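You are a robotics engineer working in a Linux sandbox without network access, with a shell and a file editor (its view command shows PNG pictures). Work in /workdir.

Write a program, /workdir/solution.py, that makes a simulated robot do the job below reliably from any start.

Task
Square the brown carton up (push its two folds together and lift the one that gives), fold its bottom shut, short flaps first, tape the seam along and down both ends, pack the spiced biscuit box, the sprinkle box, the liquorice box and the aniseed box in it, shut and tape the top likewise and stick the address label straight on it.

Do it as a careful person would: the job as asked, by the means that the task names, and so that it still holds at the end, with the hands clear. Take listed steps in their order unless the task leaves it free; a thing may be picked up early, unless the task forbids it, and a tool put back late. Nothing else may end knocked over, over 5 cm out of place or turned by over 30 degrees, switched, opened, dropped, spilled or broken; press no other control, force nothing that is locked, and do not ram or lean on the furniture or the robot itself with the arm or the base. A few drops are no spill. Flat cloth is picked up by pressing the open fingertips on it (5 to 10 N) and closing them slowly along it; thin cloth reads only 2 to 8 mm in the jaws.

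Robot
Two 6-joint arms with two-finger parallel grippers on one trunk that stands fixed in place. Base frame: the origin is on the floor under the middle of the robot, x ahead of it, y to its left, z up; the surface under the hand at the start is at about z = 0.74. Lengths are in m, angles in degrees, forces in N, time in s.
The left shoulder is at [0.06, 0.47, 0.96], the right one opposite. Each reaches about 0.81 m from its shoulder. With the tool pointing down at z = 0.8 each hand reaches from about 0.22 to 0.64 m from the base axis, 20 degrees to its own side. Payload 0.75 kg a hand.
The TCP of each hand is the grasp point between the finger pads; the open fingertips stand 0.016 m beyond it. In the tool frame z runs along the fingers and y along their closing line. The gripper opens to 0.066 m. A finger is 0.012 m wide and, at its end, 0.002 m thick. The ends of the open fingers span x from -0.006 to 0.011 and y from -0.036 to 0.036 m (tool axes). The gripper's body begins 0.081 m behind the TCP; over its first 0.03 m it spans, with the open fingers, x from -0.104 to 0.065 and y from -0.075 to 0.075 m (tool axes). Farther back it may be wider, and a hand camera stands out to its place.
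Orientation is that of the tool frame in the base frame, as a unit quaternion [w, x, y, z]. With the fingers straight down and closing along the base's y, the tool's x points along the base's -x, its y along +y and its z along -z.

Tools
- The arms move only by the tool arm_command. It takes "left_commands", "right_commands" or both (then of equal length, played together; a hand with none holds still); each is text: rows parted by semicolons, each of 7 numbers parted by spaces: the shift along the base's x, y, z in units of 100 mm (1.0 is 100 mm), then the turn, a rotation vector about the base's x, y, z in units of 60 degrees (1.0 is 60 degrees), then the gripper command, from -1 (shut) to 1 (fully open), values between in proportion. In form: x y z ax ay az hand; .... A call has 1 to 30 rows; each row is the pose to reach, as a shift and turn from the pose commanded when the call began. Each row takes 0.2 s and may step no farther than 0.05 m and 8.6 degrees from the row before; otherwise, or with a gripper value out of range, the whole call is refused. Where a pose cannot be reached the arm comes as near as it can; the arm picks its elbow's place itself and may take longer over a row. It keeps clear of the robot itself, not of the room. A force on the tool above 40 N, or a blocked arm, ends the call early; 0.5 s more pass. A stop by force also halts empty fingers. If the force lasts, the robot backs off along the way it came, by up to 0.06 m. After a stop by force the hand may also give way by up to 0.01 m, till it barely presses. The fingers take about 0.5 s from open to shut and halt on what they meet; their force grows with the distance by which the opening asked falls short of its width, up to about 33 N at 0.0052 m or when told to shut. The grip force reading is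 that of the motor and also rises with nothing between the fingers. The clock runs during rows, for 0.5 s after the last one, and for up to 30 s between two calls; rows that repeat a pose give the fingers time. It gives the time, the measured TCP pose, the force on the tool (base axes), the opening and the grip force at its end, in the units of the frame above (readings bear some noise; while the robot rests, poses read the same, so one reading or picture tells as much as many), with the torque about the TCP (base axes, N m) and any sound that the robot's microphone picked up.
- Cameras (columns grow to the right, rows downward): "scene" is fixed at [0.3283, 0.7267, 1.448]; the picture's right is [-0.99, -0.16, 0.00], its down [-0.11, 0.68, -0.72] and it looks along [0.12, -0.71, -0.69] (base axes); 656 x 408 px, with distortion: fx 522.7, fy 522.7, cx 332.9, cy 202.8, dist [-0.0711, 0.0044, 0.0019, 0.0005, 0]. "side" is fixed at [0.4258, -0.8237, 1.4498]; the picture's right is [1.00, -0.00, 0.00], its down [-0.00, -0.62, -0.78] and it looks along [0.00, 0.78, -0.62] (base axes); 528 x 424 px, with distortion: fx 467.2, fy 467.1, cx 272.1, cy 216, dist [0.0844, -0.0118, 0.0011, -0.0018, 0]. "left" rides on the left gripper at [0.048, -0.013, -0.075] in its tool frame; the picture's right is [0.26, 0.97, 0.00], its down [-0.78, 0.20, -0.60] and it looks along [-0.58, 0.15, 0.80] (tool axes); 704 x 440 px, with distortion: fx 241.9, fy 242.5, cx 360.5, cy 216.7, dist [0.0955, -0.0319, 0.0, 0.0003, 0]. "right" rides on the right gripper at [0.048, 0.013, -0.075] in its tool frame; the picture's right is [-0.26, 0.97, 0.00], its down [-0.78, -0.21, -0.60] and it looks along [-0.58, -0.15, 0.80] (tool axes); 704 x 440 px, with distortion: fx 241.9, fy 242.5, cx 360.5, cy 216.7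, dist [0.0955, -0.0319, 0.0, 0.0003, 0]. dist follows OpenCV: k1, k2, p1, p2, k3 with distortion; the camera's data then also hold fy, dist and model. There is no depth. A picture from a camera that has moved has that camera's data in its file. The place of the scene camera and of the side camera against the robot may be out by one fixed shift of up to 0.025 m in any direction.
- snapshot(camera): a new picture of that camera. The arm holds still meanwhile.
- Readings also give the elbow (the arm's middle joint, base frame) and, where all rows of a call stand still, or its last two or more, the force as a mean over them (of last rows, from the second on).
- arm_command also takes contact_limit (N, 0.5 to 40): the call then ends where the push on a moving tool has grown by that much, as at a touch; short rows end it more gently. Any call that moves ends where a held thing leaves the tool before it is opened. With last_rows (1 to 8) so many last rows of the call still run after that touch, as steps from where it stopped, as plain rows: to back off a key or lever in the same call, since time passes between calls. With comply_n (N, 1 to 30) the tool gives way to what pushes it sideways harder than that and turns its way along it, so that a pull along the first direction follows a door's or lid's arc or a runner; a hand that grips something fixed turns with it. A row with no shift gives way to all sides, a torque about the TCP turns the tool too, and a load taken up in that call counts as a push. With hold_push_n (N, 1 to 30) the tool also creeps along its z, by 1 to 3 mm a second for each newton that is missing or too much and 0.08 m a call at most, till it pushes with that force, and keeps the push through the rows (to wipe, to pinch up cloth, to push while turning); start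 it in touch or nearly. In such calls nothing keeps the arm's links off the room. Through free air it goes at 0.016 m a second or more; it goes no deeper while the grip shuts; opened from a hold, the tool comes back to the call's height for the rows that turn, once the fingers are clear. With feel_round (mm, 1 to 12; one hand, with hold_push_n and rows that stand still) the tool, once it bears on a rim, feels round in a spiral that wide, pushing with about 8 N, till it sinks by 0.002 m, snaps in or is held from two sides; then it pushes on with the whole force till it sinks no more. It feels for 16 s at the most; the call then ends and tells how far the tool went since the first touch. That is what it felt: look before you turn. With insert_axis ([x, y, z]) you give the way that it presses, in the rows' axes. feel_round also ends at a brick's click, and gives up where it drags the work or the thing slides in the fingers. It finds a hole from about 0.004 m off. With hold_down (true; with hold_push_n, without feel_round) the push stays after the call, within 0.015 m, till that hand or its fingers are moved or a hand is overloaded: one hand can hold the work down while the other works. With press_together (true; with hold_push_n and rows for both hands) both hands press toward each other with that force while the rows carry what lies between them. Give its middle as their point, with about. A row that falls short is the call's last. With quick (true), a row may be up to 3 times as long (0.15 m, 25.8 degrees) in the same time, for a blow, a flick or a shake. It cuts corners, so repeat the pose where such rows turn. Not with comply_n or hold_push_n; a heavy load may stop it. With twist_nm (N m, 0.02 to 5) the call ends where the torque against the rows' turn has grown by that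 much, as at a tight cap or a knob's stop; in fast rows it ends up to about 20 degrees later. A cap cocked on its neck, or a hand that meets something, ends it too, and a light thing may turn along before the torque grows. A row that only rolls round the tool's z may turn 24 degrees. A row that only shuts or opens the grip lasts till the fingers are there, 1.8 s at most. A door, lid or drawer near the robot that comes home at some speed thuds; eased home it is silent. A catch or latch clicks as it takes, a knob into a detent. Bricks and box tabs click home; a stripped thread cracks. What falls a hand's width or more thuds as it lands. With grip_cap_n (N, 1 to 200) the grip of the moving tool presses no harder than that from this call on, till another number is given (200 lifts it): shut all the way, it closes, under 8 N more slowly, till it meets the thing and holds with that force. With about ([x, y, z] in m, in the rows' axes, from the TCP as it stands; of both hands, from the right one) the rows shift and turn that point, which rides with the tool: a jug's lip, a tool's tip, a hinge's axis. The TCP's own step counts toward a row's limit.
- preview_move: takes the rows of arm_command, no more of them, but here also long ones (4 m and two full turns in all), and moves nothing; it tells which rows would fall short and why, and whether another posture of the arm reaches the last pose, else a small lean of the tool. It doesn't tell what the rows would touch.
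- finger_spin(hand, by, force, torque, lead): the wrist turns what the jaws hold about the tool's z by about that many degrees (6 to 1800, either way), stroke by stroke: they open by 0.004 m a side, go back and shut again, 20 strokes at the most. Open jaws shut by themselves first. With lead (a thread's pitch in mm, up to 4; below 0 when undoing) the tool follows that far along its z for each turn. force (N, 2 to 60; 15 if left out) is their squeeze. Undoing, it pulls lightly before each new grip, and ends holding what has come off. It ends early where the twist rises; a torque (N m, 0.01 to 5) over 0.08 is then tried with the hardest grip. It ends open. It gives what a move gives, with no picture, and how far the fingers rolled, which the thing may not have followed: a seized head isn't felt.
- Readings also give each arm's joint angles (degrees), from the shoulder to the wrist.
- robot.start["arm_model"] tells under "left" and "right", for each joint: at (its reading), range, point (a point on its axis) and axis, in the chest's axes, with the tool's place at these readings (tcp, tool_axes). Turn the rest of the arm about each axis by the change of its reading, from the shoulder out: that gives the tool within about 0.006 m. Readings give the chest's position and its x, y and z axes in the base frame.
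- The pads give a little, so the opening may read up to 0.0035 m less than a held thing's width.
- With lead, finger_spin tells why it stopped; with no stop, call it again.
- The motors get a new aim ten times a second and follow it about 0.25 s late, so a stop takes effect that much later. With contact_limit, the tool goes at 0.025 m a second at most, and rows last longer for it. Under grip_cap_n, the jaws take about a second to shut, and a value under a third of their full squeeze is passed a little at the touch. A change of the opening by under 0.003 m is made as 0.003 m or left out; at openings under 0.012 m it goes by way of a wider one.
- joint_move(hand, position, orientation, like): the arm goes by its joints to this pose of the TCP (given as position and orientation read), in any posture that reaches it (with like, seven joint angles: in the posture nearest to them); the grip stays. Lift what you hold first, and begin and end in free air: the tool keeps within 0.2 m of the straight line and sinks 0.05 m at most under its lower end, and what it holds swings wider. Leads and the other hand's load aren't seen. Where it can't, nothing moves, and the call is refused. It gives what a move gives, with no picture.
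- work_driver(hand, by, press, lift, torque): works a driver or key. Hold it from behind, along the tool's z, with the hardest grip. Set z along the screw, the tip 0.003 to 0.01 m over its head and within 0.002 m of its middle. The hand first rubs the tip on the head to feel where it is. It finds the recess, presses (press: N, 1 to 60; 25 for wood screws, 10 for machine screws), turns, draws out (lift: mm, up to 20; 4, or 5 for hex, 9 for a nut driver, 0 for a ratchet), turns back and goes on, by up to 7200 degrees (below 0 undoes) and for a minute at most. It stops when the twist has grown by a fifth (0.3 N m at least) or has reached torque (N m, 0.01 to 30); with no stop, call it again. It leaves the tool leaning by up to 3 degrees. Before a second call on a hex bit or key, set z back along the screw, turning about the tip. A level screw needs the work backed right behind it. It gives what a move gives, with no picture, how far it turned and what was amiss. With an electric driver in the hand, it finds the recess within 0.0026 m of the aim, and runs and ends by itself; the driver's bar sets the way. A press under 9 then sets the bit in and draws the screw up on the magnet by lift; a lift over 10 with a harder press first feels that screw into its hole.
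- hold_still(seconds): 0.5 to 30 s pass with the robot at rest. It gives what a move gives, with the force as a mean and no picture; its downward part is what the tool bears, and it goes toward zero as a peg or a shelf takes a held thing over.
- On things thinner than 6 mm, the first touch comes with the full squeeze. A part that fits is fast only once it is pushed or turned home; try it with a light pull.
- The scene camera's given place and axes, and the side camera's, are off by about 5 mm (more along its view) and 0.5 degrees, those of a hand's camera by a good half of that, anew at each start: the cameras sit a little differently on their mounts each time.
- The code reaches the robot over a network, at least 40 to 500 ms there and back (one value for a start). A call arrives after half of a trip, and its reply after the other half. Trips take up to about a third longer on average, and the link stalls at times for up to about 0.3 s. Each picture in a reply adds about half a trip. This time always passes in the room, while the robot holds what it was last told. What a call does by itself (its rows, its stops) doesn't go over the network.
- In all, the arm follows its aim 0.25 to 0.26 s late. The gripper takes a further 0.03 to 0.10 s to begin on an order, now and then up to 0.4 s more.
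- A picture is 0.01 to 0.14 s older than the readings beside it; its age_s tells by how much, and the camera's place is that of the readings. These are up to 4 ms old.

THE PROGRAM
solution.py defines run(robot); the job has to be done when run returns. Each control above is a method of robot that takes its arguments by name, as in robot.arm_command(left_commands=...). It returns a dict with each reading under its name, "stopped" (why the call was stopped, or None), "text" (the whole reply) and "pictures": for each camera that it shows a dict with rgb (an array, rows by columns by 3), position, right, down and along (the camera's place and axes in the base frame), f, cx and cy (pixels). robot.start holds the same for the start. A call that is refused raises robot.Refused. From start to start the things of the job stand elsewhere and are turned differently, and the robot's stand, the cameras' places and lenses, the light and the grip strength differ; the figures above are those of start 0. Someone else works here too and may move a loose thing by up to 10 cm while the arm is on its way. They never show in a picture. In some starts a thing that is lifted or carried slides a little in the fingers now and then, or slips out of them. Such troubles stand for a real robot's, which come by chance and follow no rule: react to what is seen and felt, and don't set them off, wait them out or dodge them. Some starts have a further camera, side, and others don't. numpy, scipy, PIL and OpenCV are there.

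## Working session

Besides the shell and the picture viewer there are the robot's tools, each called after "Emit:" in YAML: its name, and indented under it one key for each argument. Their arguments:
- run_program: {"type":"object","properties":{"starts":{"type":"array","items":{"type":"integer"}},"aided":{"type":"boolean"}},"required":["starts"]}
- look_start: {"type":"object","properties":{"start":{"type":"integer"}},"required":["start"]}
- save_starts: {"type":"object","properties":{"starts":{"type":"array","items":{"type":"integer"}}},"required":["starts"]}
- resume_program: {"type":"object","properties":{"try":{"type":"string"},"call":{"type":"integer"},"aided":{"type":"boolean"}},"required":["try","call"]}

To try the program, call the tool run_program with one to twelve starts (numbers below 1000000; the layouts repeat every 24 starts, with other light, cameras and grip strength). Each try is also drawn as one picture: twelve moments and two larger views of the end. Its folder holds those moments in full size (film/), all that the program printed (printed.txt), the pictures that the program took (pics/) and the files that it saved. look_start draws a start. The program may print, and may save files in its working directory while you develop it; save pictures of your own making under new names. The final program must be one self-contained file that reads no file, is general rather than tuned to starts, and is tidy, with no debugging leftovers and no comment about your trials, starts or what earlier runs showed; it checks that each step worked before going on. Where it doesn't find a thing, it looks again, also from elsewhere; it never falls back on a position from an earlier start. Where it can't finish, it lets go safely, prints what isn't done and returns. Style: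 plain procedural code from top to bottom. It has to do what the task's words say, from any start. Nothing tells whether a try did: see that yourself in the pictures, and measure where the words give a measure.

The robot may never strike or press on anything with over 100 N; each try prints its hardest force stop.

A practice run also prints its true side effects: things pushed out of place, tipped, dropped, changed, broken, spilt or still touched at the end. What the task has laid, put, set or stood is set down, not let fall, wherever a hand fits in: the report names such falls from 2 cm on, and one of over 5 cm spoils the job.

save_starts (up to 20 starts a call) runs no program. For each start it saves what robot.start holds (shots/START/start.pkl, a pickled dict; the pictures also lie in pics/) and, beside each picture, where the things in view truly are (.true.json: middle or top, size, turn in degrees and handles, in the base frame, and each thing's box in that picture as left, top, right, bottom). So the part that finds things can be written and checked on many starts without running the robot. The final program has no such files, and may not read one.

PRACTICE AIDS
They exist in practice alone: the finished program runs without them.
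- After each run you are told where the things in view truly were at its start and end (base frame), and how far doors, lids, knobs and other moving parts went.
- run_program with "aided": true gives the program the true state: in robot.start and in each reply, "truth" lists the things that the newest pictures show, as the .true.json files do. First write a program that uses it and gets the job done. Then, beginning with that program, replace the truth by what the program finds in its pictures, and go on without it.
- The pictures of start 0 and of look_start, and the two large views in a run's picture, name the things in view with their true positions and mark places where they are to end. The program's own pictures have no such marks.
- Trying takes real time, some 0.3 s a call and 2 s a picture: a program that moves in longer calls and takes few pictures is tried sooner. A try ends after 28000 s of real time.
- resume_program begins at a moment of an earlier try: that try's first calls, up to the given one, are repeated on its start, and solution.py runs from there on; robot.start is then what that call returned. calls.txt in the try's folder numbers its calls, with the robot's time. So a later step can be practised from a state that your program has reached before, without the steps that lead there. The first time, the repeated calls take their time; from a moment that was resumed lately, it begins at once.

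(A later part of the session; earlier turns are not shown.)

View /workdir/v/b.png

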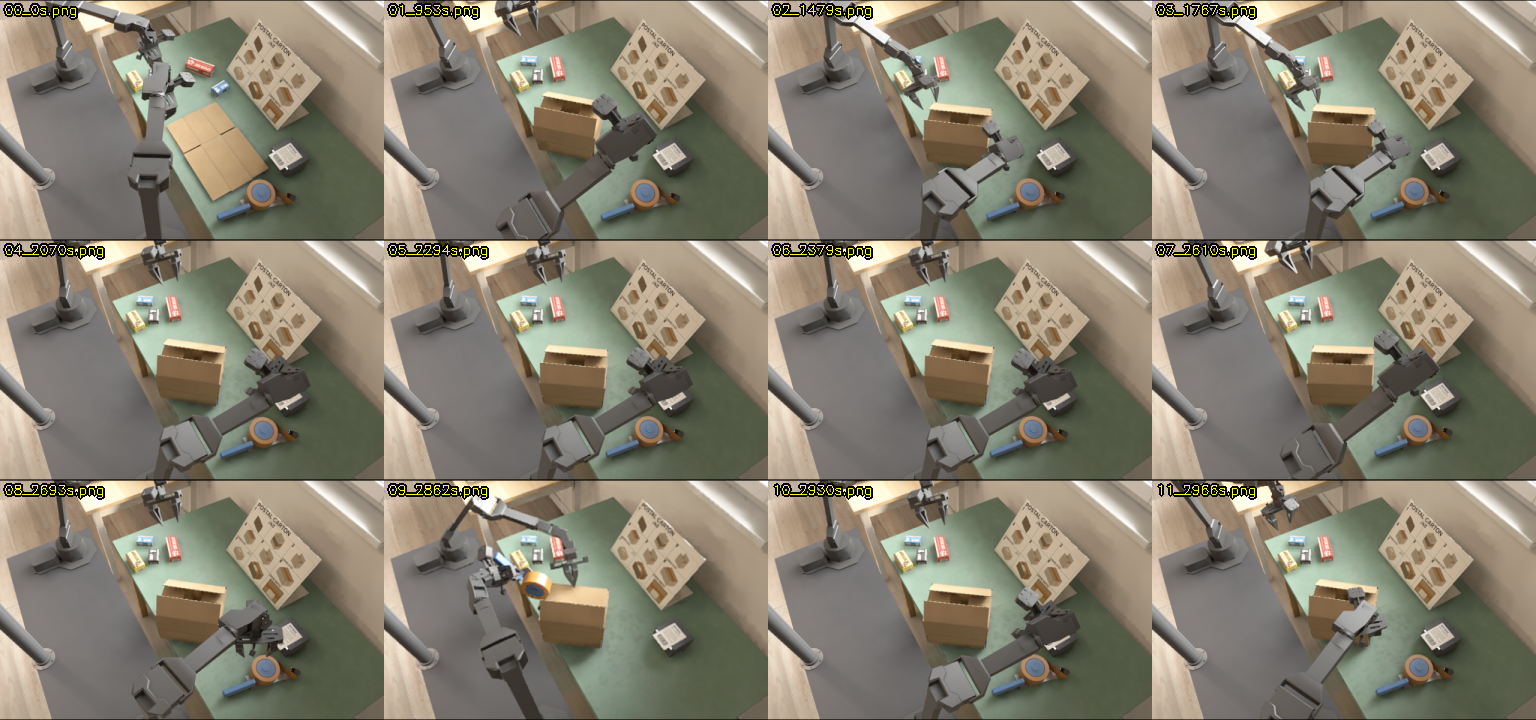

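View /workdir/v/a.png

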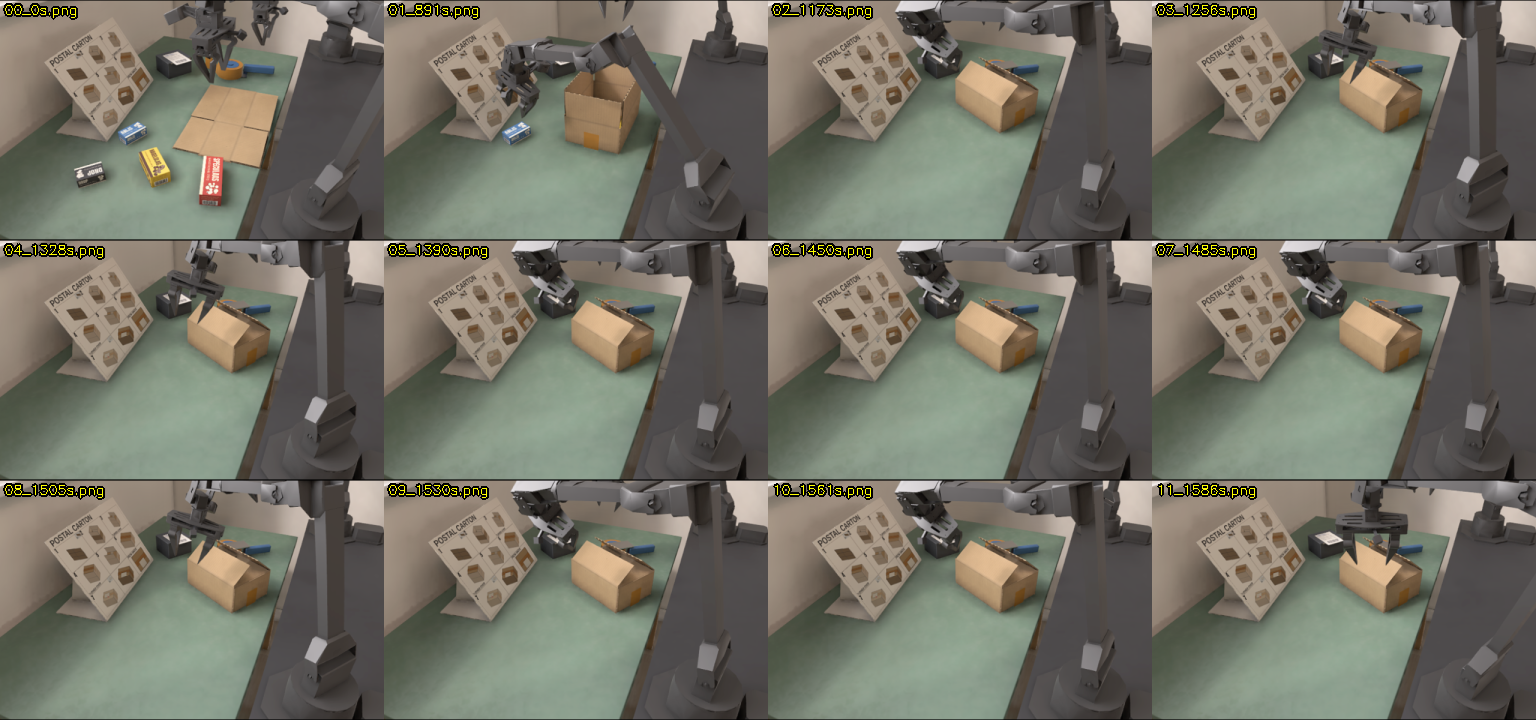

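```bash
cd /workdir; cat src/start.py; cat src/watch.py
```

```text
# The first survey

def survey():
    """Calibrates arms and cameras on the flat carton and finds the other things."""
    travel(REST, 0.95)
    views = look_round()
    place = find_flat_carton(views)
    if place is None:
        travel(dict(overlook(np.array([0.45, y, TABLE])) for y in (0.1, -0.1)), 0.95)
        views += look_round()
        place = find_flat_carton(views)
    if place is None:
        raise RuntimeError('the flat carton is not to be seen')
    middle = at(level_pose(*place), [0, -SHORT / 2, 0])
    for left, right in zip(*[survey_poses(h, middle, 7) for h in HANDS]):
        travel({'left': left, 'right': right}, 0.92)
        views += [look(h) for h in HANDS]
    C, S['offset'], S['mount'] = calibrate(views, place)
    for h in HANDS:
        aim_here(h)
    S['maybe'] = []
    expect(C, 2, STRAIGHT, STRAIGHT)
    travel(dict(overlook(np.array([0.5, y, TABLE])) for y in (0.3, -0.38)), 0.95)
    check_carton()
    views += look_round()
    for v in views:
        v['T'] = camera_pose(v, S['offset'].get(v['camera']), S['mount'][v['camera']])
    take_stock(views)
    return True


def take_stock(views):
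    """Notes where the table and the things are, and shifts the stations clear of its edge, the gun and the feeder."""
    green = (np.max([from_above(v, table_colour(v), TABLE) for v in views], 0) > 0.5).astype(np.uint8)
    _, parts = cv2.connectedComponents(cv2.morphologyEx(green, cv2.MORPH_OPEN, np.ones((5, 5), np.uint8)))
    top = parts == np.bincount(parts[parts > 0]).argmax()
    S['table'] = cv2.convexHull(np.column_stack([MAP_X[top], MAP_Y[top]]).astype(np.float32))
    S['boxes'], S['packed'], S['held'] = {}, [], DROOPED
    for name in BOXES:
        *found, quality = find_box(views, name)
        S['boxes'][name] = found if quality > 0.7 else search(name, lambda views: find_box(views, name), [0.45, 0.25])
    for what, find, near in (('tape gun', find_gun, [0.42, -0.42]), ('label', find_label, [0.64, -0.35])):
        found, quality = find(views)
        S[what] = found if quality > 0.68 else search(what, find, near)[0]
    S['gun home'] = S['tape gun']
    edge = min([x for x in MAP_X[0] if on_table([(x, -0.15), (x, 0.05)])] + [0.32])
    choose_stations(edge)


def on_table(points):
    return all(cv2.pointPolygonTest(S['table'], (float(p[0]), float(p[1])), False) > 0 for p in points)


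def choose_stations(edge):
    """Shifts the places where the carton is worked on clear of the table's edge, the gun and the label feeder."""
    S['shift'] = np.array([max(edge - 0.25, 0), np.clip(at(S['tape gun'], HUB)[1] + 0.34, 0, 0.07), 0])
    S['stations'] = {name: np.add(place, S['shift']) for name, place in STATIONS.items()}
    for y in np.arange(S['shift'][1], 0.1, 0.01):
        S['stations']['tape top'] = np.add(STATIONS['tape top'], [S['shift'][0] + 0.12 * y, y, 150 * y])
        if y == S['shift'][1]:
            S['stations']['tape bottom'] = S['stations']['tape top']
        gun = gun_at(station('tape top', SQUAT), 0, -PAST_END - 0.02, -LEG, STEEP) @ inv(S['held'])
        if distance_to(feeder(), at(gun, gun_points())).min() > 0.012:
            break


# Keeping track of the carton

TALL, SQUAT = TABLE + RIM + FLAP, TABLE + TOP
STRAIGHT, FOLDED = [0, 0, 0, 0], [90, 90, 90, 90]
STATIONS = {'flat': (0.37, 0.05, 0), 'open': (0.35, -0.095, 0), 'fold': (0.35, -0.1, 16), 'tape top': (0.385, -0.1, 48),
            'label': (0.38, -0.06, 20), 'turn': (0.38, -0.02, 0), 'pack': (0.37, 0.03, 0), 'pack aside': (0.355, 0.08, 8)}


def station(name, level=TABLE):
    return level_pose(*S['stations'][name], level)


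def carton_shape(level):
    """The carton's faces as a function of its numbers: lying if the level is the table's, else upright."""
    return lying_faces if level == TABLE else lambda p: standing_faces(p, level)


def expect(place, angle, upper, lower):
    """Notes a state that the carton may be in at the next look."""
    S['maybe'].insert(0, (place[2, 3], np.array([*place[:2, 3], yaw_of(place), angle, *upper, *lower], float)))


def headroom():
    return max(0.9, *[carton_shape(level)(p)[..., 2].max() + 0.04 for level, p in S['maybe']])


def watch():
    """Looks at the carton from both sides. Gives its place, the angle of its walls and those of its upper flaps."""
    if S.get('watched') != S['read']['time']:
        S['views'] = []
        for ahead, rise in ((0.08, 0.1), (0.0, 0.2)):
            middle = carton_shape(S['maybe'][0][0])(S['maybe'][0][1]).mean((0, 1))
            travel({h: sighting(h, [middle[0] + ahead, middle[1] - 0.34 * m, max(headroom(), 0.96) + rise], middle, 20)
                    for h, m in MIRROR.items()}, headroom(), **{h + '_grip': OPEN for h in HANDS if h not in S['carried']})
            S['views'] += look_round()
            quality, state = carton_state(S['views'])
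            if quality > 0.75:
                break
        if quality < 0.6:
            raise RuntimeError('the carton cannot be made out')
        S['maybe'], S['watched'] = [state], S['read']['time']
    level, p = S['maybe'][0]
    return level_pose(*p[:3], level), p[3], p[4:8]


def carton_state(views):
    """The best fit of the states that the carton may be in, after its quality."""
    best = (0.0, None)
    for all_round in (False, True):
        for level, guess in S['maybe']:
            doubt = [0.02, 0.02, 10, 8, *[12] * 4, *[{TABLE: 12, TALL: 3, SQUAT: 0.1}[level]] * 4]
            p, quality = fit_carton(views, carton_shape(level), guess, doubt, all_round)
            if quality > best[0] + 0.02:
                best = quality, (level, p)
        if best[0] > 0.75:
            break
    return best


def check_place(what, faces):
    """Makes sure that no camera sees the bare table where a thing's faces are thought to be, unless a new look has confirmed them."""
    weights = np.array([np.outer([u, 1 - u], [v, 1 - v]).ravel()[[0, 1, 3, 2]] for u, v, _ in lattice((0, 1), (0, 1), (0, 0), 7)[::7]])
    points = (weights @ faces).reshape(-1, 1, 3) + 0.013 * np.vstack([np.eye(3), -np.eye(3)])
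    bare = [(sample(table_colour(v) * v['clear'], project(v, points)) > 0.5).all(1).mean() for v in look_round()]
    dprint('bare %s' % np.round(bare, 3))
    doubted = S.pop('doubted', 0)
    if max(bare) > 0.04 and np.abs(faces - doubted).max() > 0.008:
        S['doubted'] = faces
        raise RuntimeError('the %s is not where it was' % what)


def check_carton():
    level, p = S['maybe'][-1]
    check_place('carton', carton_shape(level)(p)[::3])


def overlook(spot):
    """The pose from which the nearer hand looks down on a spot."""
    h = 'left' if spot[1] > 0 else 'right'
    out = (spot[:3] - SHOULDER[h]) * [1, 1, 0]
    place = SHOULDER[h] + unit(out) * np.clip(np.linalg.norm(out) - 0.1, 0.3, 0.45)
    return h, sighting(h, [*place[:2], max(1.05, headroom() + 0.08)], spot, 20)


def search(what, find, near):
    """Looks for a thing from over where it was last seen, then from other places as well."""
    views, side = [], 1 if near[1] > 0 else -1
    for x, y in (near[:2], (0.55, 0.2 * side), (0.35, 0.4 * side), (0.5, -0.2 * side)):
        h, T = overlook(np.array([x, y, TABLE]))
        travel({h: T}, headroom(), **{h + '_grip': OPEN})
        views = [v for v in views if v['camera'] in HANDS] + look_round()
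        *found, quality = find(views)
        dprint('search %s %.2f' % (what, quality))
        if quality > 0.68:
            return found
    raise RuntimeError('the %s is not to be seen' % what)


def withdraw():
    """Lets go of what isn't carried and backs out along the fingers, puts back what is carried and takes the hands to rest."""
    for h in HANDS:
        if 'width' in S['carried'].get(h, ()) and not holds(h, S['carried'][h]['width']):
            del S['carried'][h]
        untwist(h)
        if h not in S['carried']:
            go({h: tool(h), h + '_grip': min(opening(h) + 0.015, OPEN), 'rows': 3}, may_stop=True, grip_cap_n=200)
            go({h: within_reach(h, backed(S['aim'][h], 0.04))}, step=0.015, may_stop=True)
    travel({h: REST[h] for h in HANDS if h not in S['carried']}, headroom())
    for put_back in [thing['put back'] for thing in S['carried'].values() if 'put back' in thing]:
        put_back()
    travel(REST, headroom())
    return True
```

```bash
cd /workdir; cat src/find.py; ls runs/156_start1068/pics | head -30; cat runs/156_start1068/printed.txt | head
```

```text
# Finding the things

def blue_colour(view, pale=0.0):
    """How blue each pixel is; pale makes up for the colour that overexposure takes away."""
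    red, yellow, bright = colours(view)
    gain = 1 + pale * ramp(bright, 225, 255)
    return ramp(-red * gain, 0.08, 0.2) * ramp(-yellow * gain, 0.05, 0.18)


def red_colour(view):
    red, yellow, _ = colours(view)
    return ramp(red - yellow, 0.15, 0.35) * ramp(red, 0.1, 0.25)


def yellow_colour(view):
    red, yellow, _ = colours(view)
    return ramp(yellow - 1.6 * red, 0.2, 0.4) * ramp(red, -0.03, 0.03)


def orange_colour(view):
    red, yellow, _ = colours(view)
    return ramp(red, 0.15, 0.25) * ramp(yellow, 0.45, 0.65)


def grey_colour(view):
    red, yellow, _ = colours(view)
    return ramp(np.abs(red - 0.03), 0.17, 0.1) * ramp(np.abs(yellow - 0.03), 0.25, 0.17) * (1 - table_colour(view))


def black_colour(view):
    return grey_colour(view) * ramp(colours(view)[2], 235, 190) - blue_colour(view, 1.5)


def whiteness(view):
    """How much whiter than the table each pixel is, as a logarithm."""
    least = np.log(cv2.GaussianBlur(view['rgb'].min(2).astype(np.float32), (0, 0), 0.7) + 4)
    return least - np.average(least, weights=table_colour(view) + 1e-3)


def seen_from_above(views, fields, levels):
    """The mean of the pictures' fields on some levels over the table."""
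    total = sum(from_above(v, f, z) for v, f in zip(views, fields) for z in levels)
    count = sum(from_above(v, 1, z) for v in views for z in levels)
    return total / (count + 0.1 * len(levels) * len(views))


def around(place, reach):
    return np.hypot(MAP_X - place[0], MAP_Y - place[1]) < reach


def disc(middle, radius):
    rim = np.array([rz(a)[:, 0] * radius * 1.007 + middle for a in np.radians(np.arange(0, 361, 15))])
    return np.array([[middle, *rim[k:k + 3]] for k in range(0, 24, 2)])


def rim_samples(faces):
    """Edge samples round each of some four-cornered faces."""
    along = (np.roll(faces, -1, 1) - faces)[:, :, None]
    P = faces[:, :, None] + along * np.linspace(0.08, 0.92, 10)[:, None]
    return np.stack([P, P + 0.02 * along, P + 0.02 * (faces.mean(1)[:, None, None] - P)], 3).reshape(-1, 3, 3)


def on_silhouette(view, samples):
    """Which edge samples bound the picture of the faces, with the pixels just inside and just outside them."""
    p, n = across_edges(view, samples)
    covered = np.zeros(view['clear'].shape, np.uint8)
    for face in p.reshape(-1, 40, 2):
        face = face[np.isfinite(face[:, 0])]
        if len(face) > 2:
            cv2.fillPoly(covered, [np.round(face).astype(np.int32)], 1)
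    uv = p[:, None] + n[:, None] * np.array([3, -3, -6])[:, None]
    chosen = np.flatnonzero((sample(view['clear'], uv) > 0.99).all(1) & (sample(covered, uv)[:, 1:] == 0).all(1))
    return chosen, uv[chosen, :2]


def agreement(views, fields, faces):
    """Counts the samples of the faces' silhouettes where the fields rise as they should, are low inside, and are high outside."""
    samples, counts = rim_samples(faces), np.zeros(3)
    for v, field in zip(views, fields):
        uv = on_silhouette(v, samples)[1]
        inside, outside = sample(field, uv).T if len(uv) else np.zeros((2, 1))
        counts += (inside - outside > 0.6).sum(), (inside < -0.5).sum(), (outside > 0.7).sum()
    return counts


def fit_shape(views, fields, shape, guess, doubt, reaches=(24, 14, 8, 4, 3)):
    """Fits a shape's numbers so that its silhouette lies where the fields rise. Gives them and a quality from 0 to 1."""
    n, x = len(guess), np.zeros(len(guess) + 2 * len(views))
    slack = np.array([[0.8 if v['camera'] in HANDS else 2.5] for v in views])

    def misses(x):
        P = rim_samples(shape(guess + x[:n] * doubt))[:, 0]
        return [edge_misses(v, P[k], f) + f[2] @ shift for v, (k, f), shift in zip(views, found, x[n:].reshape(-1, 2) * slack)]

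    for reach in reaches:
        samples, found = rim_samples(shape(guess + x[:n] * doubt)), []
        for v, field in zip(views, fields):
            k = np.append(on_silhouette(v, samples)[0], 0)
            found.append((k, find_edges(v, field, samples[k], reach)))
        x = descend(misses, x, max(reach / 5, 0.7))
    counts = agreement(views, fields, shape(guess + x[:n] * doubt))
    return guess + x[:n] * doubt, counts[0] / (counts.sum() + 10)


def find_box(views, name, last=None, known=None):
    """A box's pose and its size as it lies, with the quality of the fit. Its last pose and a known size narrow the search."""
    own = [BOX_COLOURS[name](v) for v in views]
    levels = TABLE + np.array([0.012, 0.028])
    tint = seen_from_above(views, own, levels)
    score = 1.8 * tint - 0.4 * ramp(seen_from_above(views, map(table_colour, views), levels), 0, 0.35)
    outline = rectangle(*BOXES[name][:2], 0.016)
    allowed = (MAP_X > 0.22) & ((MAP_Y > -0.22) if last is None else around(last[:3, 3], 0.16))
    best = best_place(score, outline, 0.1, range(0, 180, 10), allowed)[1:]
    places = [best] + [best_place(score, outline, 0.1, best[2] + np.arange(a, a + 60, 10), around(best, 0.045))[1:] for a in (35, 95)]
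    if last is not None:
        places.append((*last[:2, 3], yaw_of(last)))
    fields, fits = [0.4 * c - table_colour(v) for v, c in zip(views, own)], []
    back_or_side = [(BOXES[name], 0.0), (BOXES[name][[0, 2, 1]], -0.08)]
    for place, (size, favour) in itertools.product(places, back_or_side if known is None else [(known, 0.0)]):
        faces = cuboid(*(size[:, None] * [[-0.5, 0.5], [-0.5, 0.5], [0, 1]]))
        p, quality = fit_shape(views, fields, lambda p: at(level_pose(*p), faces), np.array(place), [0.015, 0.015, 12], (14, 8, 4, 3))
        fits.append((level_pose(*p), size, quality + favour - 0.3 * (tint[around(p, 0.03)].mean() < 0.02)))
    return max(fits, key=lambda fit: fit[2])


BOX_COLOURS = dict(zip(BOXES, (red_colour, yellow_colour, black_colour, lambda view: blue_colour(view, 1.5))))
HUB, GUN_LEVEL = np.array([0.036, 0.01, 0.0]), 0.769


def gun_faces():
    """The blue parts of the tape gun: the hub's upper side and the handle."""
    handle = [cuboid(xs, (-0.027, -0.006), (-0.015, 0.015)) for xs in ((-0.152, -0.08), (-0.08, -0.024))]
    return np.vstack([disc(HUB + 0.0245 * UP, 0.0355), *handle])


def gun_in_hand(view):
    """The right hand's pose in the frame of the gun that it holds, with the quality of the fit."""
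    def held(p):
        return ON_HANDLE @ inv(small_pose(p))

    view = dict(view, T=inv(view['tool']) @ view['read'] @ small_pose(S['mount']['right']))
    fits = [fit_shape([view], [2 * blue_colour(view) - 1], lambda p: at(inv(held(p)), gun_faces()),
                      np.array([0, 0, 0, 0, droop, 0.0]), [5, 1, 5, 0.5, 8, 0.5], (40, 24, 12, 6, 4)) for droop in (0, -12, -24)]
    p, quality = max(fits, key=lambda fit: fit[1])
    return held(p), quality


def gun_head_on(view, G):
    """Corrects the pose G of the raised gun sideways, from a picture along the seam. Gives it with the quality of the fit."""
    line = [ROLLER + [0.011, 0, 0]] + [HUB + 0.053 * rz(a)[:, 0] for a in np.radians(np.arange(45, 406, 30))]
    tape = np.array([[a, b, b, a] for a, b in zip(line, line[1:])]) + np.outer([-1, -1, 1, 1], 0.024 * UP) - ROLLER
    p, quality = fit_shape([view], [2 * orange_colour(view) - 1], lambda p: at(G @ pose(ROLLER) @ small_pose(p), tape),
                           np.zeros(6), [6, 10, 12, 2, 5, 2], (24, 14, 8, 4))
    dprint('head on %.2f %s' % (quality, p.round(1)))
    return G @ pose(ROLLER) @ small_pose(p * [0, 0, 0.8, 0, 0.8, 0]) @ pose(-ROLLER), quality


def find_gun(views, last=None):
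    """The lying gun's pose, with the quality of the fit. Its last pose narrows the search."""
    def seen(x, y):
        r, off = np.hypot(x - HUB[0], y - HUB[1]), np.maximum(np.abs(x + 0.089) - 0.064, np.abs(y + 0.016) - 0.012)
        return np.where((r < 0.037) | (off < 0), 1.0, -0.5 * ((r < 0.055) | (off < 0.015)))

    fields = [blue_colour(v) - table_colour(v) - orange_colour(v) * (v['camera'] == 'right') for v in views]
    score = seen_from_above(views, [blue_colour(v) for v in views], [GUN_LEVEL + 0.02])
    places = [best_place(score, seen, 0.18, range(-180, 180, 6), (MAP_Y < -0.1) if last is None else around(last[:3, 3], 0.16))[1:]]
    if last is not None:
        places.append((*last[:2, 3], yaw_of(last)))
    fits = [fit_shape(views, fields, lambda p: at(level_pose(*p, GUN_LEVEL), gun_faces()), np.array(place),
                      [0.015, 0.015, 8], (14, 8, 4, 3)) for place in places]
    p, quality = max(fits, key=lambda fit: fit[1])
    return level_pose(*p, GUN_LEVEL), quality


def label_face():
    return cuboid(*(LABEL[:, None] * [-0.5, 0.5]), (0, 0))[-1:]


def fit_label(views, level, near, yaws):
    """The label on a level, within a few centimetres of a place."""
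    score = seen_from_above(views, [np.clip(whiteness(v), -0.3, 1.2) for v in views], [level])
    fits = []
    for place in (best_place(score + 0.3, rectangle(*LABEL, 0.019), 0.11, yaws, around(near, 0.06))[1:], (*near[:2], np.mean(yaws))):
        paper = at(level_pose(*place, level), lattice((-0.04, 0.04), (-0.028, 0.028), (0, 0), 5))[None]
        fields = [np.clip(4 * (whiteness(v) - np.percentile(sample(whiteness(v), project(v, paper)), 75)) + 1, -1, 1) for v in views]
        fits.append(fit_shape(views, fields, lambda p: at(level_pose(*p, level), label_face()), np.array(place),
                              [0.012, 0.012, 8], (12, 6, 3)))
    p, quality = max(fits, key=lambda fit: fit[1])
    return level_pose(*p, level), quality


def find_label(views):
    """The label on its feeder, which is the one grey block on the right."""
    score = seen_from_above(views, [grey_colour(v) - table_colour(v) for v in views], [LABEL_LEVEL - 0.005])
    _, x, y, _ = best_place(score, rectangle(0.135, 0.118, 0.03), 0.14, range(-45, 45, 15), around([0.65, -0.36], 0.27))
    return fit_label(views, LABEL_LEVEL, (x - 0.015, y), range(-66, 67, 6))


def carton_faces(shear, upper, lower):
    """The walls and flaps of the upright carton; flaps are given by their angles: near, far, left, right."""
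    a = np.radians(shear)
    x, y = (SHORT / 2 + CARD * np.cos(a)) * rz(a)[:, 0], np.array([0, LONG / 2 + CARD * np.cos(a), 0])
    faces = []
    for k, (out, half) in enumerate(((-x, y), (x, y), (y, x), (-y, x))):
        inward = unit(np.cross(half, UP)) * -np.sign(np.cross(half, UP) @ out)
        faces.append([out + i * half + j * TOP * UP for i, j in ((-1, -1), (1, -1), (1, 1), (-1, 1))])
        for up, angle in ((UP, np.radians(upper[k])), (-UP, np.radians(lower[k]))):
            hinge, edge = out + up * (RIM + 0.002 * np.sin(angle)), half - unit(half) * 0.005
            free = (FLAP if k < 2 else FLAP - CARD) * (up * np.cos(angle) + inward * np.sin(angle))
            faces.append([hinge - edge, hinge + edge, hinge + edge + free, hinge - edge + free])
    return np.array(faces)


def lying_tube(x, y, yaw, angle):
    """The middle of the tube that lies on a long wall at x and y, with its short walls raised by an angle."""
    t = np.radians(angle)
    return level_pose(x, y, yaw) @ pose([0, -SHORT / 2 * np.cos(t), SIDE * np.sin(t) + CARD * np.cos(t) ** 2])


def lying_faces(p):
    return at(lying_tube(*p[:4]) @ pose([0, 0, 0], ry(-np.pi / 2)), carton_faces(p[3] - 90, p[4:8], p[8:12]))


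def standing_faces(p, level):
    return at(level_pose(*p[:3], level), carton_faces(p[3], p[4:8], p[8:12]))


def in_sight(view, P, faces):
    """Which points none of some rectangular faces hides from a camera."""
    eye = view['T'][:3, 3]
    A = np.stack(np.broadcast_arrays(faces[:, 1] - faces[:, 0], faces[:, 3] - faces[:, 0], eye - P[:, None]), -1)
    u, v, t = (np.linalg.pinv(A) @ (eye - faces[:, 0])[..., None])[..., 0].T
    return ~((np.abs(u - 0.5) < 0.5) & (np.abs(v - 0.5) < 0.5) & (t < 0.97)).any(0)


def flap_contrast(view, faces, k):
    """How well a picture shows the three free edges of a flap, whatever lies behind them."""
    if 'tones' not in view:
        view['tones'] = cv2.GaussianBlur(np.log(view['rgb'].astype(np.float32) + 10), (0, 0), 0.8)
    samples = rim_samples(faces[[k]])[10:]
    p, n = across_edges(view, samples)
    seen = in_sight(view, samples[:, 0], np.delete(faces, k, 0)) & (sample(view['clear'], p[None])[0] > 0.99)
    steps = lattice((-3, 3), (-3, 3), (0, 0), 7)[::7, :2]
    patch = sample(view['tones'], p[:, None] + steps @ np.stack([n, n[:, ::-1] * [1, -1]], 1)).reshape(-1, 7, 7, 3)
    across = np.linalg.norm((patch[:, 2:] - patch[:, :-2]).mean(2), axis=-1).max(1)
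    along = np.linalg.norm((patch[:, :, 4:] - patch[:, :, :3]).mean(2), axis=-1).mean(1)
    return (ramp(across - along, 0.1, 0.7) - 0.4) @ (seen * np.repeat([1, 0.5, 1], 10))


def fit_carton(views, shape, guess, doubt, all_round):
    """Fits a carton's shape from where it is expected, from where its footprint fits and, if asked, from all round."""
    fields = [np.maximum(card_colour(v) + orange_colour(v), 0.65 * glare(v)) - table_colour(v) for v in views]

    def score(p):
        return agreement(views, fields, shape(p)) @ [1, -1, -1]

    def flap_score(p, k):
        if k > 1:
            return score(p)
        return agreement(views, fields, shape(p)) @ [0.3, -1, 0] + sum(flap_contrast(v, shape(p), 1 + 3 * k) for v in views)

    corners = shape(guess).reshape(-1, 3)
    own = at(inv(level_pose(*guess[:3])), corners)
    levels = TABLE + own[:, 2].max() * np.array([0.2, 0.5, 0.8])
    _, *place = best_place(seen_from_above(views, fields, levels), rectangle(*np.ptp(own[:, :2], axis=0), 0.04), 0.3,
                           guess[2] + np.arange(-56, 57, 7), around(corners.mean(0), 0.45 if all_round else 0.2))
    guesses = [guess, np.array([*at(level_pose(*place), -(own.max(0) + own.min(0)) / 2)[:2], place[2], *guess[3:]])]
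    if all_round:
        steps = itertools.product(*[np.arange(-4, 5) * 0.025] * 2, (-15, 0, 15), (-20, 0, 20))
        guesses += sorted((guess + np.pad(step, (0, 8)) for step in steps), key=score)[-3:]
    p = max((fit_shape(views, fields, shape, g, doubt) for g in guesses), key=lambda fit: fit[1])[0]
    sheared = max((p + np.eye(12)[3] * change for change in range(-28, 29, 4)), key=score)
    if score(sheared) > score(p) + 8:
        p = fit_shape(views, fields, shape, sheared, doubt)[0]
    for k, margin in ((2, 8), (3, 8), (0, 4), (1, 4)):
        bent = max((np.where(np.arange(12) == 4 + k, angle, p) for angle in range(-27, 94, 3)), key=lambda p: flap_score(p, k))
        p = bent if flap_score(bent, k) > flap_score(p, k) + margin else p
    return fit_shape(views, fields, shape, p, np.multiply(doubt, np.repeat([1, 0.1, 1], [4, 2, 6])), (8, 4, 3))
000_left.json
000_left.png
000_right.json
000_right.png
000_scene.json
000_scene.png
000_side.json
000_side.png
002_scene.json
002_scene.png
003_right.json
003_right.png
004_left.json
004_left.png
005_side.json
005_side.png
008_left.json
008_left.png
009_right.json
009_right.png
011_left.json
011_left.png
012_right.json
012_right.png
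015_left.json
015_left.png
016_right.json
016_right.png
018_left.json
018_left.png
Trouble: the label is not to be seen
Trouble: the label is not to be seen
Trouble: the label is not to be seen
Trouble: the label is not to be seen
Trouble: the label is not to be seen
Trouble: the label is not to be seen
Trouble: the label is not to be seen
Trouble: the label is not to be seen
Trouble: the label is not to be seen
Trouble: the label is not to be seen
```

```bash
cd /workdir; cat src/job.py; cat lv.py; ls runs/156_start1068/pics | grep png | sed -n 1,60p | tr '\n' ' '; grep -n "def make_view" -A25 src/cam.py; grep -n "def look\b\|def look(" -A22 src/*.py; nproc
```

```text
# The job

JOB = [('find the things', survey),
       *[('make room round the ' + name, make_room, name) for name in BOXES],
       ('square the carton up', square_up),
       ('stand the carton on end', stand_on_end),
       ('fold the bottom shut', fold_flaps),
       ('tape the bottom', tape_seam, 'tape bottom'),
       ('turn the carton over', turn_over),
       *[('pack the ' + name, pack, name) for name in BOXES],
       ('fold the top shut', fold_flaps),
       ('tape the top', tape_seam, 'tape top'),
       ('put the tape gun back', put_gun_home),
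       ('stick the label on', stick_label)]


def persist(step, *args):
    """Calls a step, which looks and then acts, until it reports its work done. After trouble the hands withdraw first."""
    troubled = False
    for _ in range(16):
        try:
            if troubled:
                withdraw()
            troubled = False
            if step(*args):
                return True
        except Exception as trouble:
            print('Trouble:', trouble)
            dprint(traceback.format_exc()) if not isinstance(trouble, RuntimeError) else 0
            troubled = True
    return False


def run(robot):
    begin(robot)
    stuck = False
    for what, step, *args in JOB:
        if stuck or not persist(step, *args):
            print('Not done:', what)
            stuck = stuck or step is not put_gun_home
    persist(withdraw)
PARTS='kin cam mot see sq stand flap turn tape pack label find watch start'.split()
import sys,glob,json,pickle,os
exec(''.join(open('/workdir/src/%s.py'%p).read() for p in PARTS))
from dev import gam,draw
from mont import mont
np.set_printoptions(precision=3,suppress=True,linewidth=200)
def dprint(*a): print(*a)
def rundir(run,start=None): return [x for x in sorted(glob.glob('/workdir/runs/%03d_*'%run)) if start is None or x.endswith('start%d'%start)][0]
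def views(run,start=None,lo=0,hi=1e9):
    d=rundir(run,start);A=pickle.load(open(d+'/views.pkl','rb'))
    fs=sorted(glob.glob(d+'/pics/*.png'),key=lambda f:int(os.path.basename(f).split('_')[0]))[-len(A):]
    V=[]
    for v,f in zip(A,fs):
        assert f.endswith(v['camera']+'.png')
        if lo<=v['n']<=hi:
            for k in ('colours','clear'): v.pop(k,0)
            v['rgb']=np.ascontiguousarray(cv2.imread(f)[:,:,::-1]);V.append(v)
    return V
def state(run,start,k):
    S.update(pickle.load(open(rundir(run,start)+'/mark_%s.pkl'%k,'rb'))['S'])
def save(ims,cols=3,sc=1,names=None): mont([gam(np.ascontiguousarray(i[:,:,::-1]),0.75) for i in ims],'v/a.png',cols,sc,names or ['']*len(ims))
def gl(TR):
    g=TR['blue tape gun'];c=np.array(g['centre']);d=c-np.array(g['handles'][0])
    return level_pose(c[0],c[1],np.degrees(np.arctan2(d[1],d[0])-np.arctan2(0.0175,0.0935)),0.769)
def dif(A,B,m=360):
    D=inv(B)@A;return '%3.0f %3.0f %5.1f'%(*(D[:2,3]*1000),(np.degrees(np.arctan2(D[1,0],D[0,0]))+m/2)%m-m/2)
def dots(v,P,col=(255,0,255),im=None,r=1):
    im=v['rgb'].copy() if im is None else im
    for p in project(v,np.reshape(P,(-1,3))):
        if np.isfinite(p).all(): cv2.circle(im,(int(round(p[0])),int(round(p[1]))),r,col,-1)
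    return im
def over(v,faces,col=(255,0,255),im=None):
    colours(v);sm=rim_samples(faces);k,_=on_silhouette(v,sm)
    return dots(v,sm[k,0],col,im)
def mm(v): return ' '.join('%.0f' % x for x in np.array(v) * 1000)
000_left.png 000_right.png 000_scene.png 000_side.png 002_scene.png 003_right.png 004_left.png 005_side.png 008_left.png 009_right.png 011_left.png 012_right.png 015_left.png 016_right.png 018_left.png 019_right.png 022_left.png 023_right.png 025_left.png 026_right.png 029_left.png 030_right.png 033_left.png 034_right.png 035_scene.png 036_side.png 037_left.png 038_right.png 039_scene.png 040_side.png 043_left.png 044_right.png 045_scene.png 046_side.png 049_left.png 050_right.png 051_scene.png 052_side.png 054_left.png 055_right.png 056_scene.png 057_side.png 059_left.png 060_right.png 061_scene.png 062_side.png 064_left.png 065_right.png 066_scene.png 067_side.png 076_left.png 077_right.png 078_scene.png 079_side.png 082_left.png 083_right.png 085_left.png 086_right.png 089_left.png 090_right.png 5:def make_view(pic):
6-    """A picture with its lens and its place (camera to base)."""
7-    K = np.array([[pic['f'], 0, pic['cx']], [0, pic.get('fy', pic['f']), pic['cy']], [0, 0, 1.0]])
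8-    u, _, vt = np.linalg.svd(np.column_stack([pic['right'], pic['down'], pic['along']]))
9-    dist = np.zeros(5) if pic.get('dist') is None else np.array(pic['dist'], float)
10-    return {'rgb': np.ascontiguousarray(pic['rgb']), 'K': K, 'dist': dist, 'T': pose(pic['position'], u @ vt)}
11-
12-
13-def project(view, P, T=None):
14-    """Pixels of base points; NaN for points behind or far beside the camera."""
15-    c = at(inv(view['T'] if T is None else T), P)
16-    z = np.where(c[..., 2] > 0.01, c[..., 2], np.nan)
17-    x, y = c[..., 0] / z, c[..., 1] / z
18-    r2 = x * x + y * y
19-    r2 = np.where(r2 < 3.0, r2, np.nan)
20-    k1, k2, p1, p2, k3 = view['dist']
21-    g = 1 + r2 * (k1 + r2 * (k2 + r2 * k3))
22-    K = view['K']
23-    return np.stack([K[0, 0] * (x * g + 2 * p1 * x * y + p2 * (r2 + 2 * x * x)) + K[0, 2],
24-                     K[1, 1] * (y * g + p1 * (r2 + 2 * y * y) + 2 * p2 * x * y) + K[1, 2]], -1)
25-
26-
27-def sample(img, uv):
28-    m = np.nan_to_num(uv, nan=-9.0).astype(np.float32)
29-    return cv2.remap(img, m[..., 0], m[..., 1], cv2.INTER_LINEAR, borderValue=0)
src/dbg.py:54:def look(c):
src/dbg.py-55-    v = _look(c)
src/dbg.py-56-    KEEP.append(dict({k: x for k, x in v.items() if k != 'rgb'}, TR=dict(TR), n=NCALL[0], tag=S.get('what'), maybe=list(S.get('maybe', [])), gauge=S.get('gauge')))
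src/dbg.py-57-    return v
src/dbg.py-58-def keep(): pickle.dump(KEEP, open('views.pkl', 'wb'))
src/dbg.py-59-def rot(axis, deg):
src/dbg.py-60-    return cv2.Rodrigues(unit(axis) * np.radians(deg))[0]
--
src/mot.py:310:def look(camera):
src/mot.py-311-    view = make_view(call('snapshot', camera=camera)['pictures'][camera])
src/mot.py-312-    view.update(camera=camera, read=view['T'])
src/mot.py-313-    if camera in HANDS:
src/mot.py-314-        view.update(q=read_joints(camera), opening=opening(camera), tool=read_pose(camera))
src/mot.py-315-    view['T'] = camera_pose(view, S['offset'].get(camera), S['mount'][camera])
src/mot.py-316-    return view
src/mot.py-317-
src/mot.py-318-
src/mot.py-319-def look_round():
src/mot.py-320-    return [look(camera) for camera in S['mount']]
src/mot.py-321-
src/mot.py-322-
src/mot.py-323-def steer(goals, free=None, gain=0.7, limit=0.004):
src/mot.py-324-    """One step that moves each hand's aim by what it is off its goal; a free direction is left as it is."""
src/mot.py-325-    station = {}
src/mot.py-326-    for h, T in goals.items():
src/mot.py-327-        miss = T[:3, 3] - tool(h)[:3, 3]
src/mot.py-328-        if free is not None:
src/mot.py-329-            miss -= free * (miss @ free)
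src/mot.py-330-        turn = np.clip(rotvec(T[:3, :3] @ tool(h)[:3, :3].T) * gain, -700 * limit, 700 * limit)
src/mot.py-331-        A = S['aim'][h]
src/mot.py-332-        station[h] = pose(A[:3, 3] + np.clip(gain * miss, -limit, limit), cv2.Rodrigues(np.radians(turn))[0] @ A[:3, :3])
2
```

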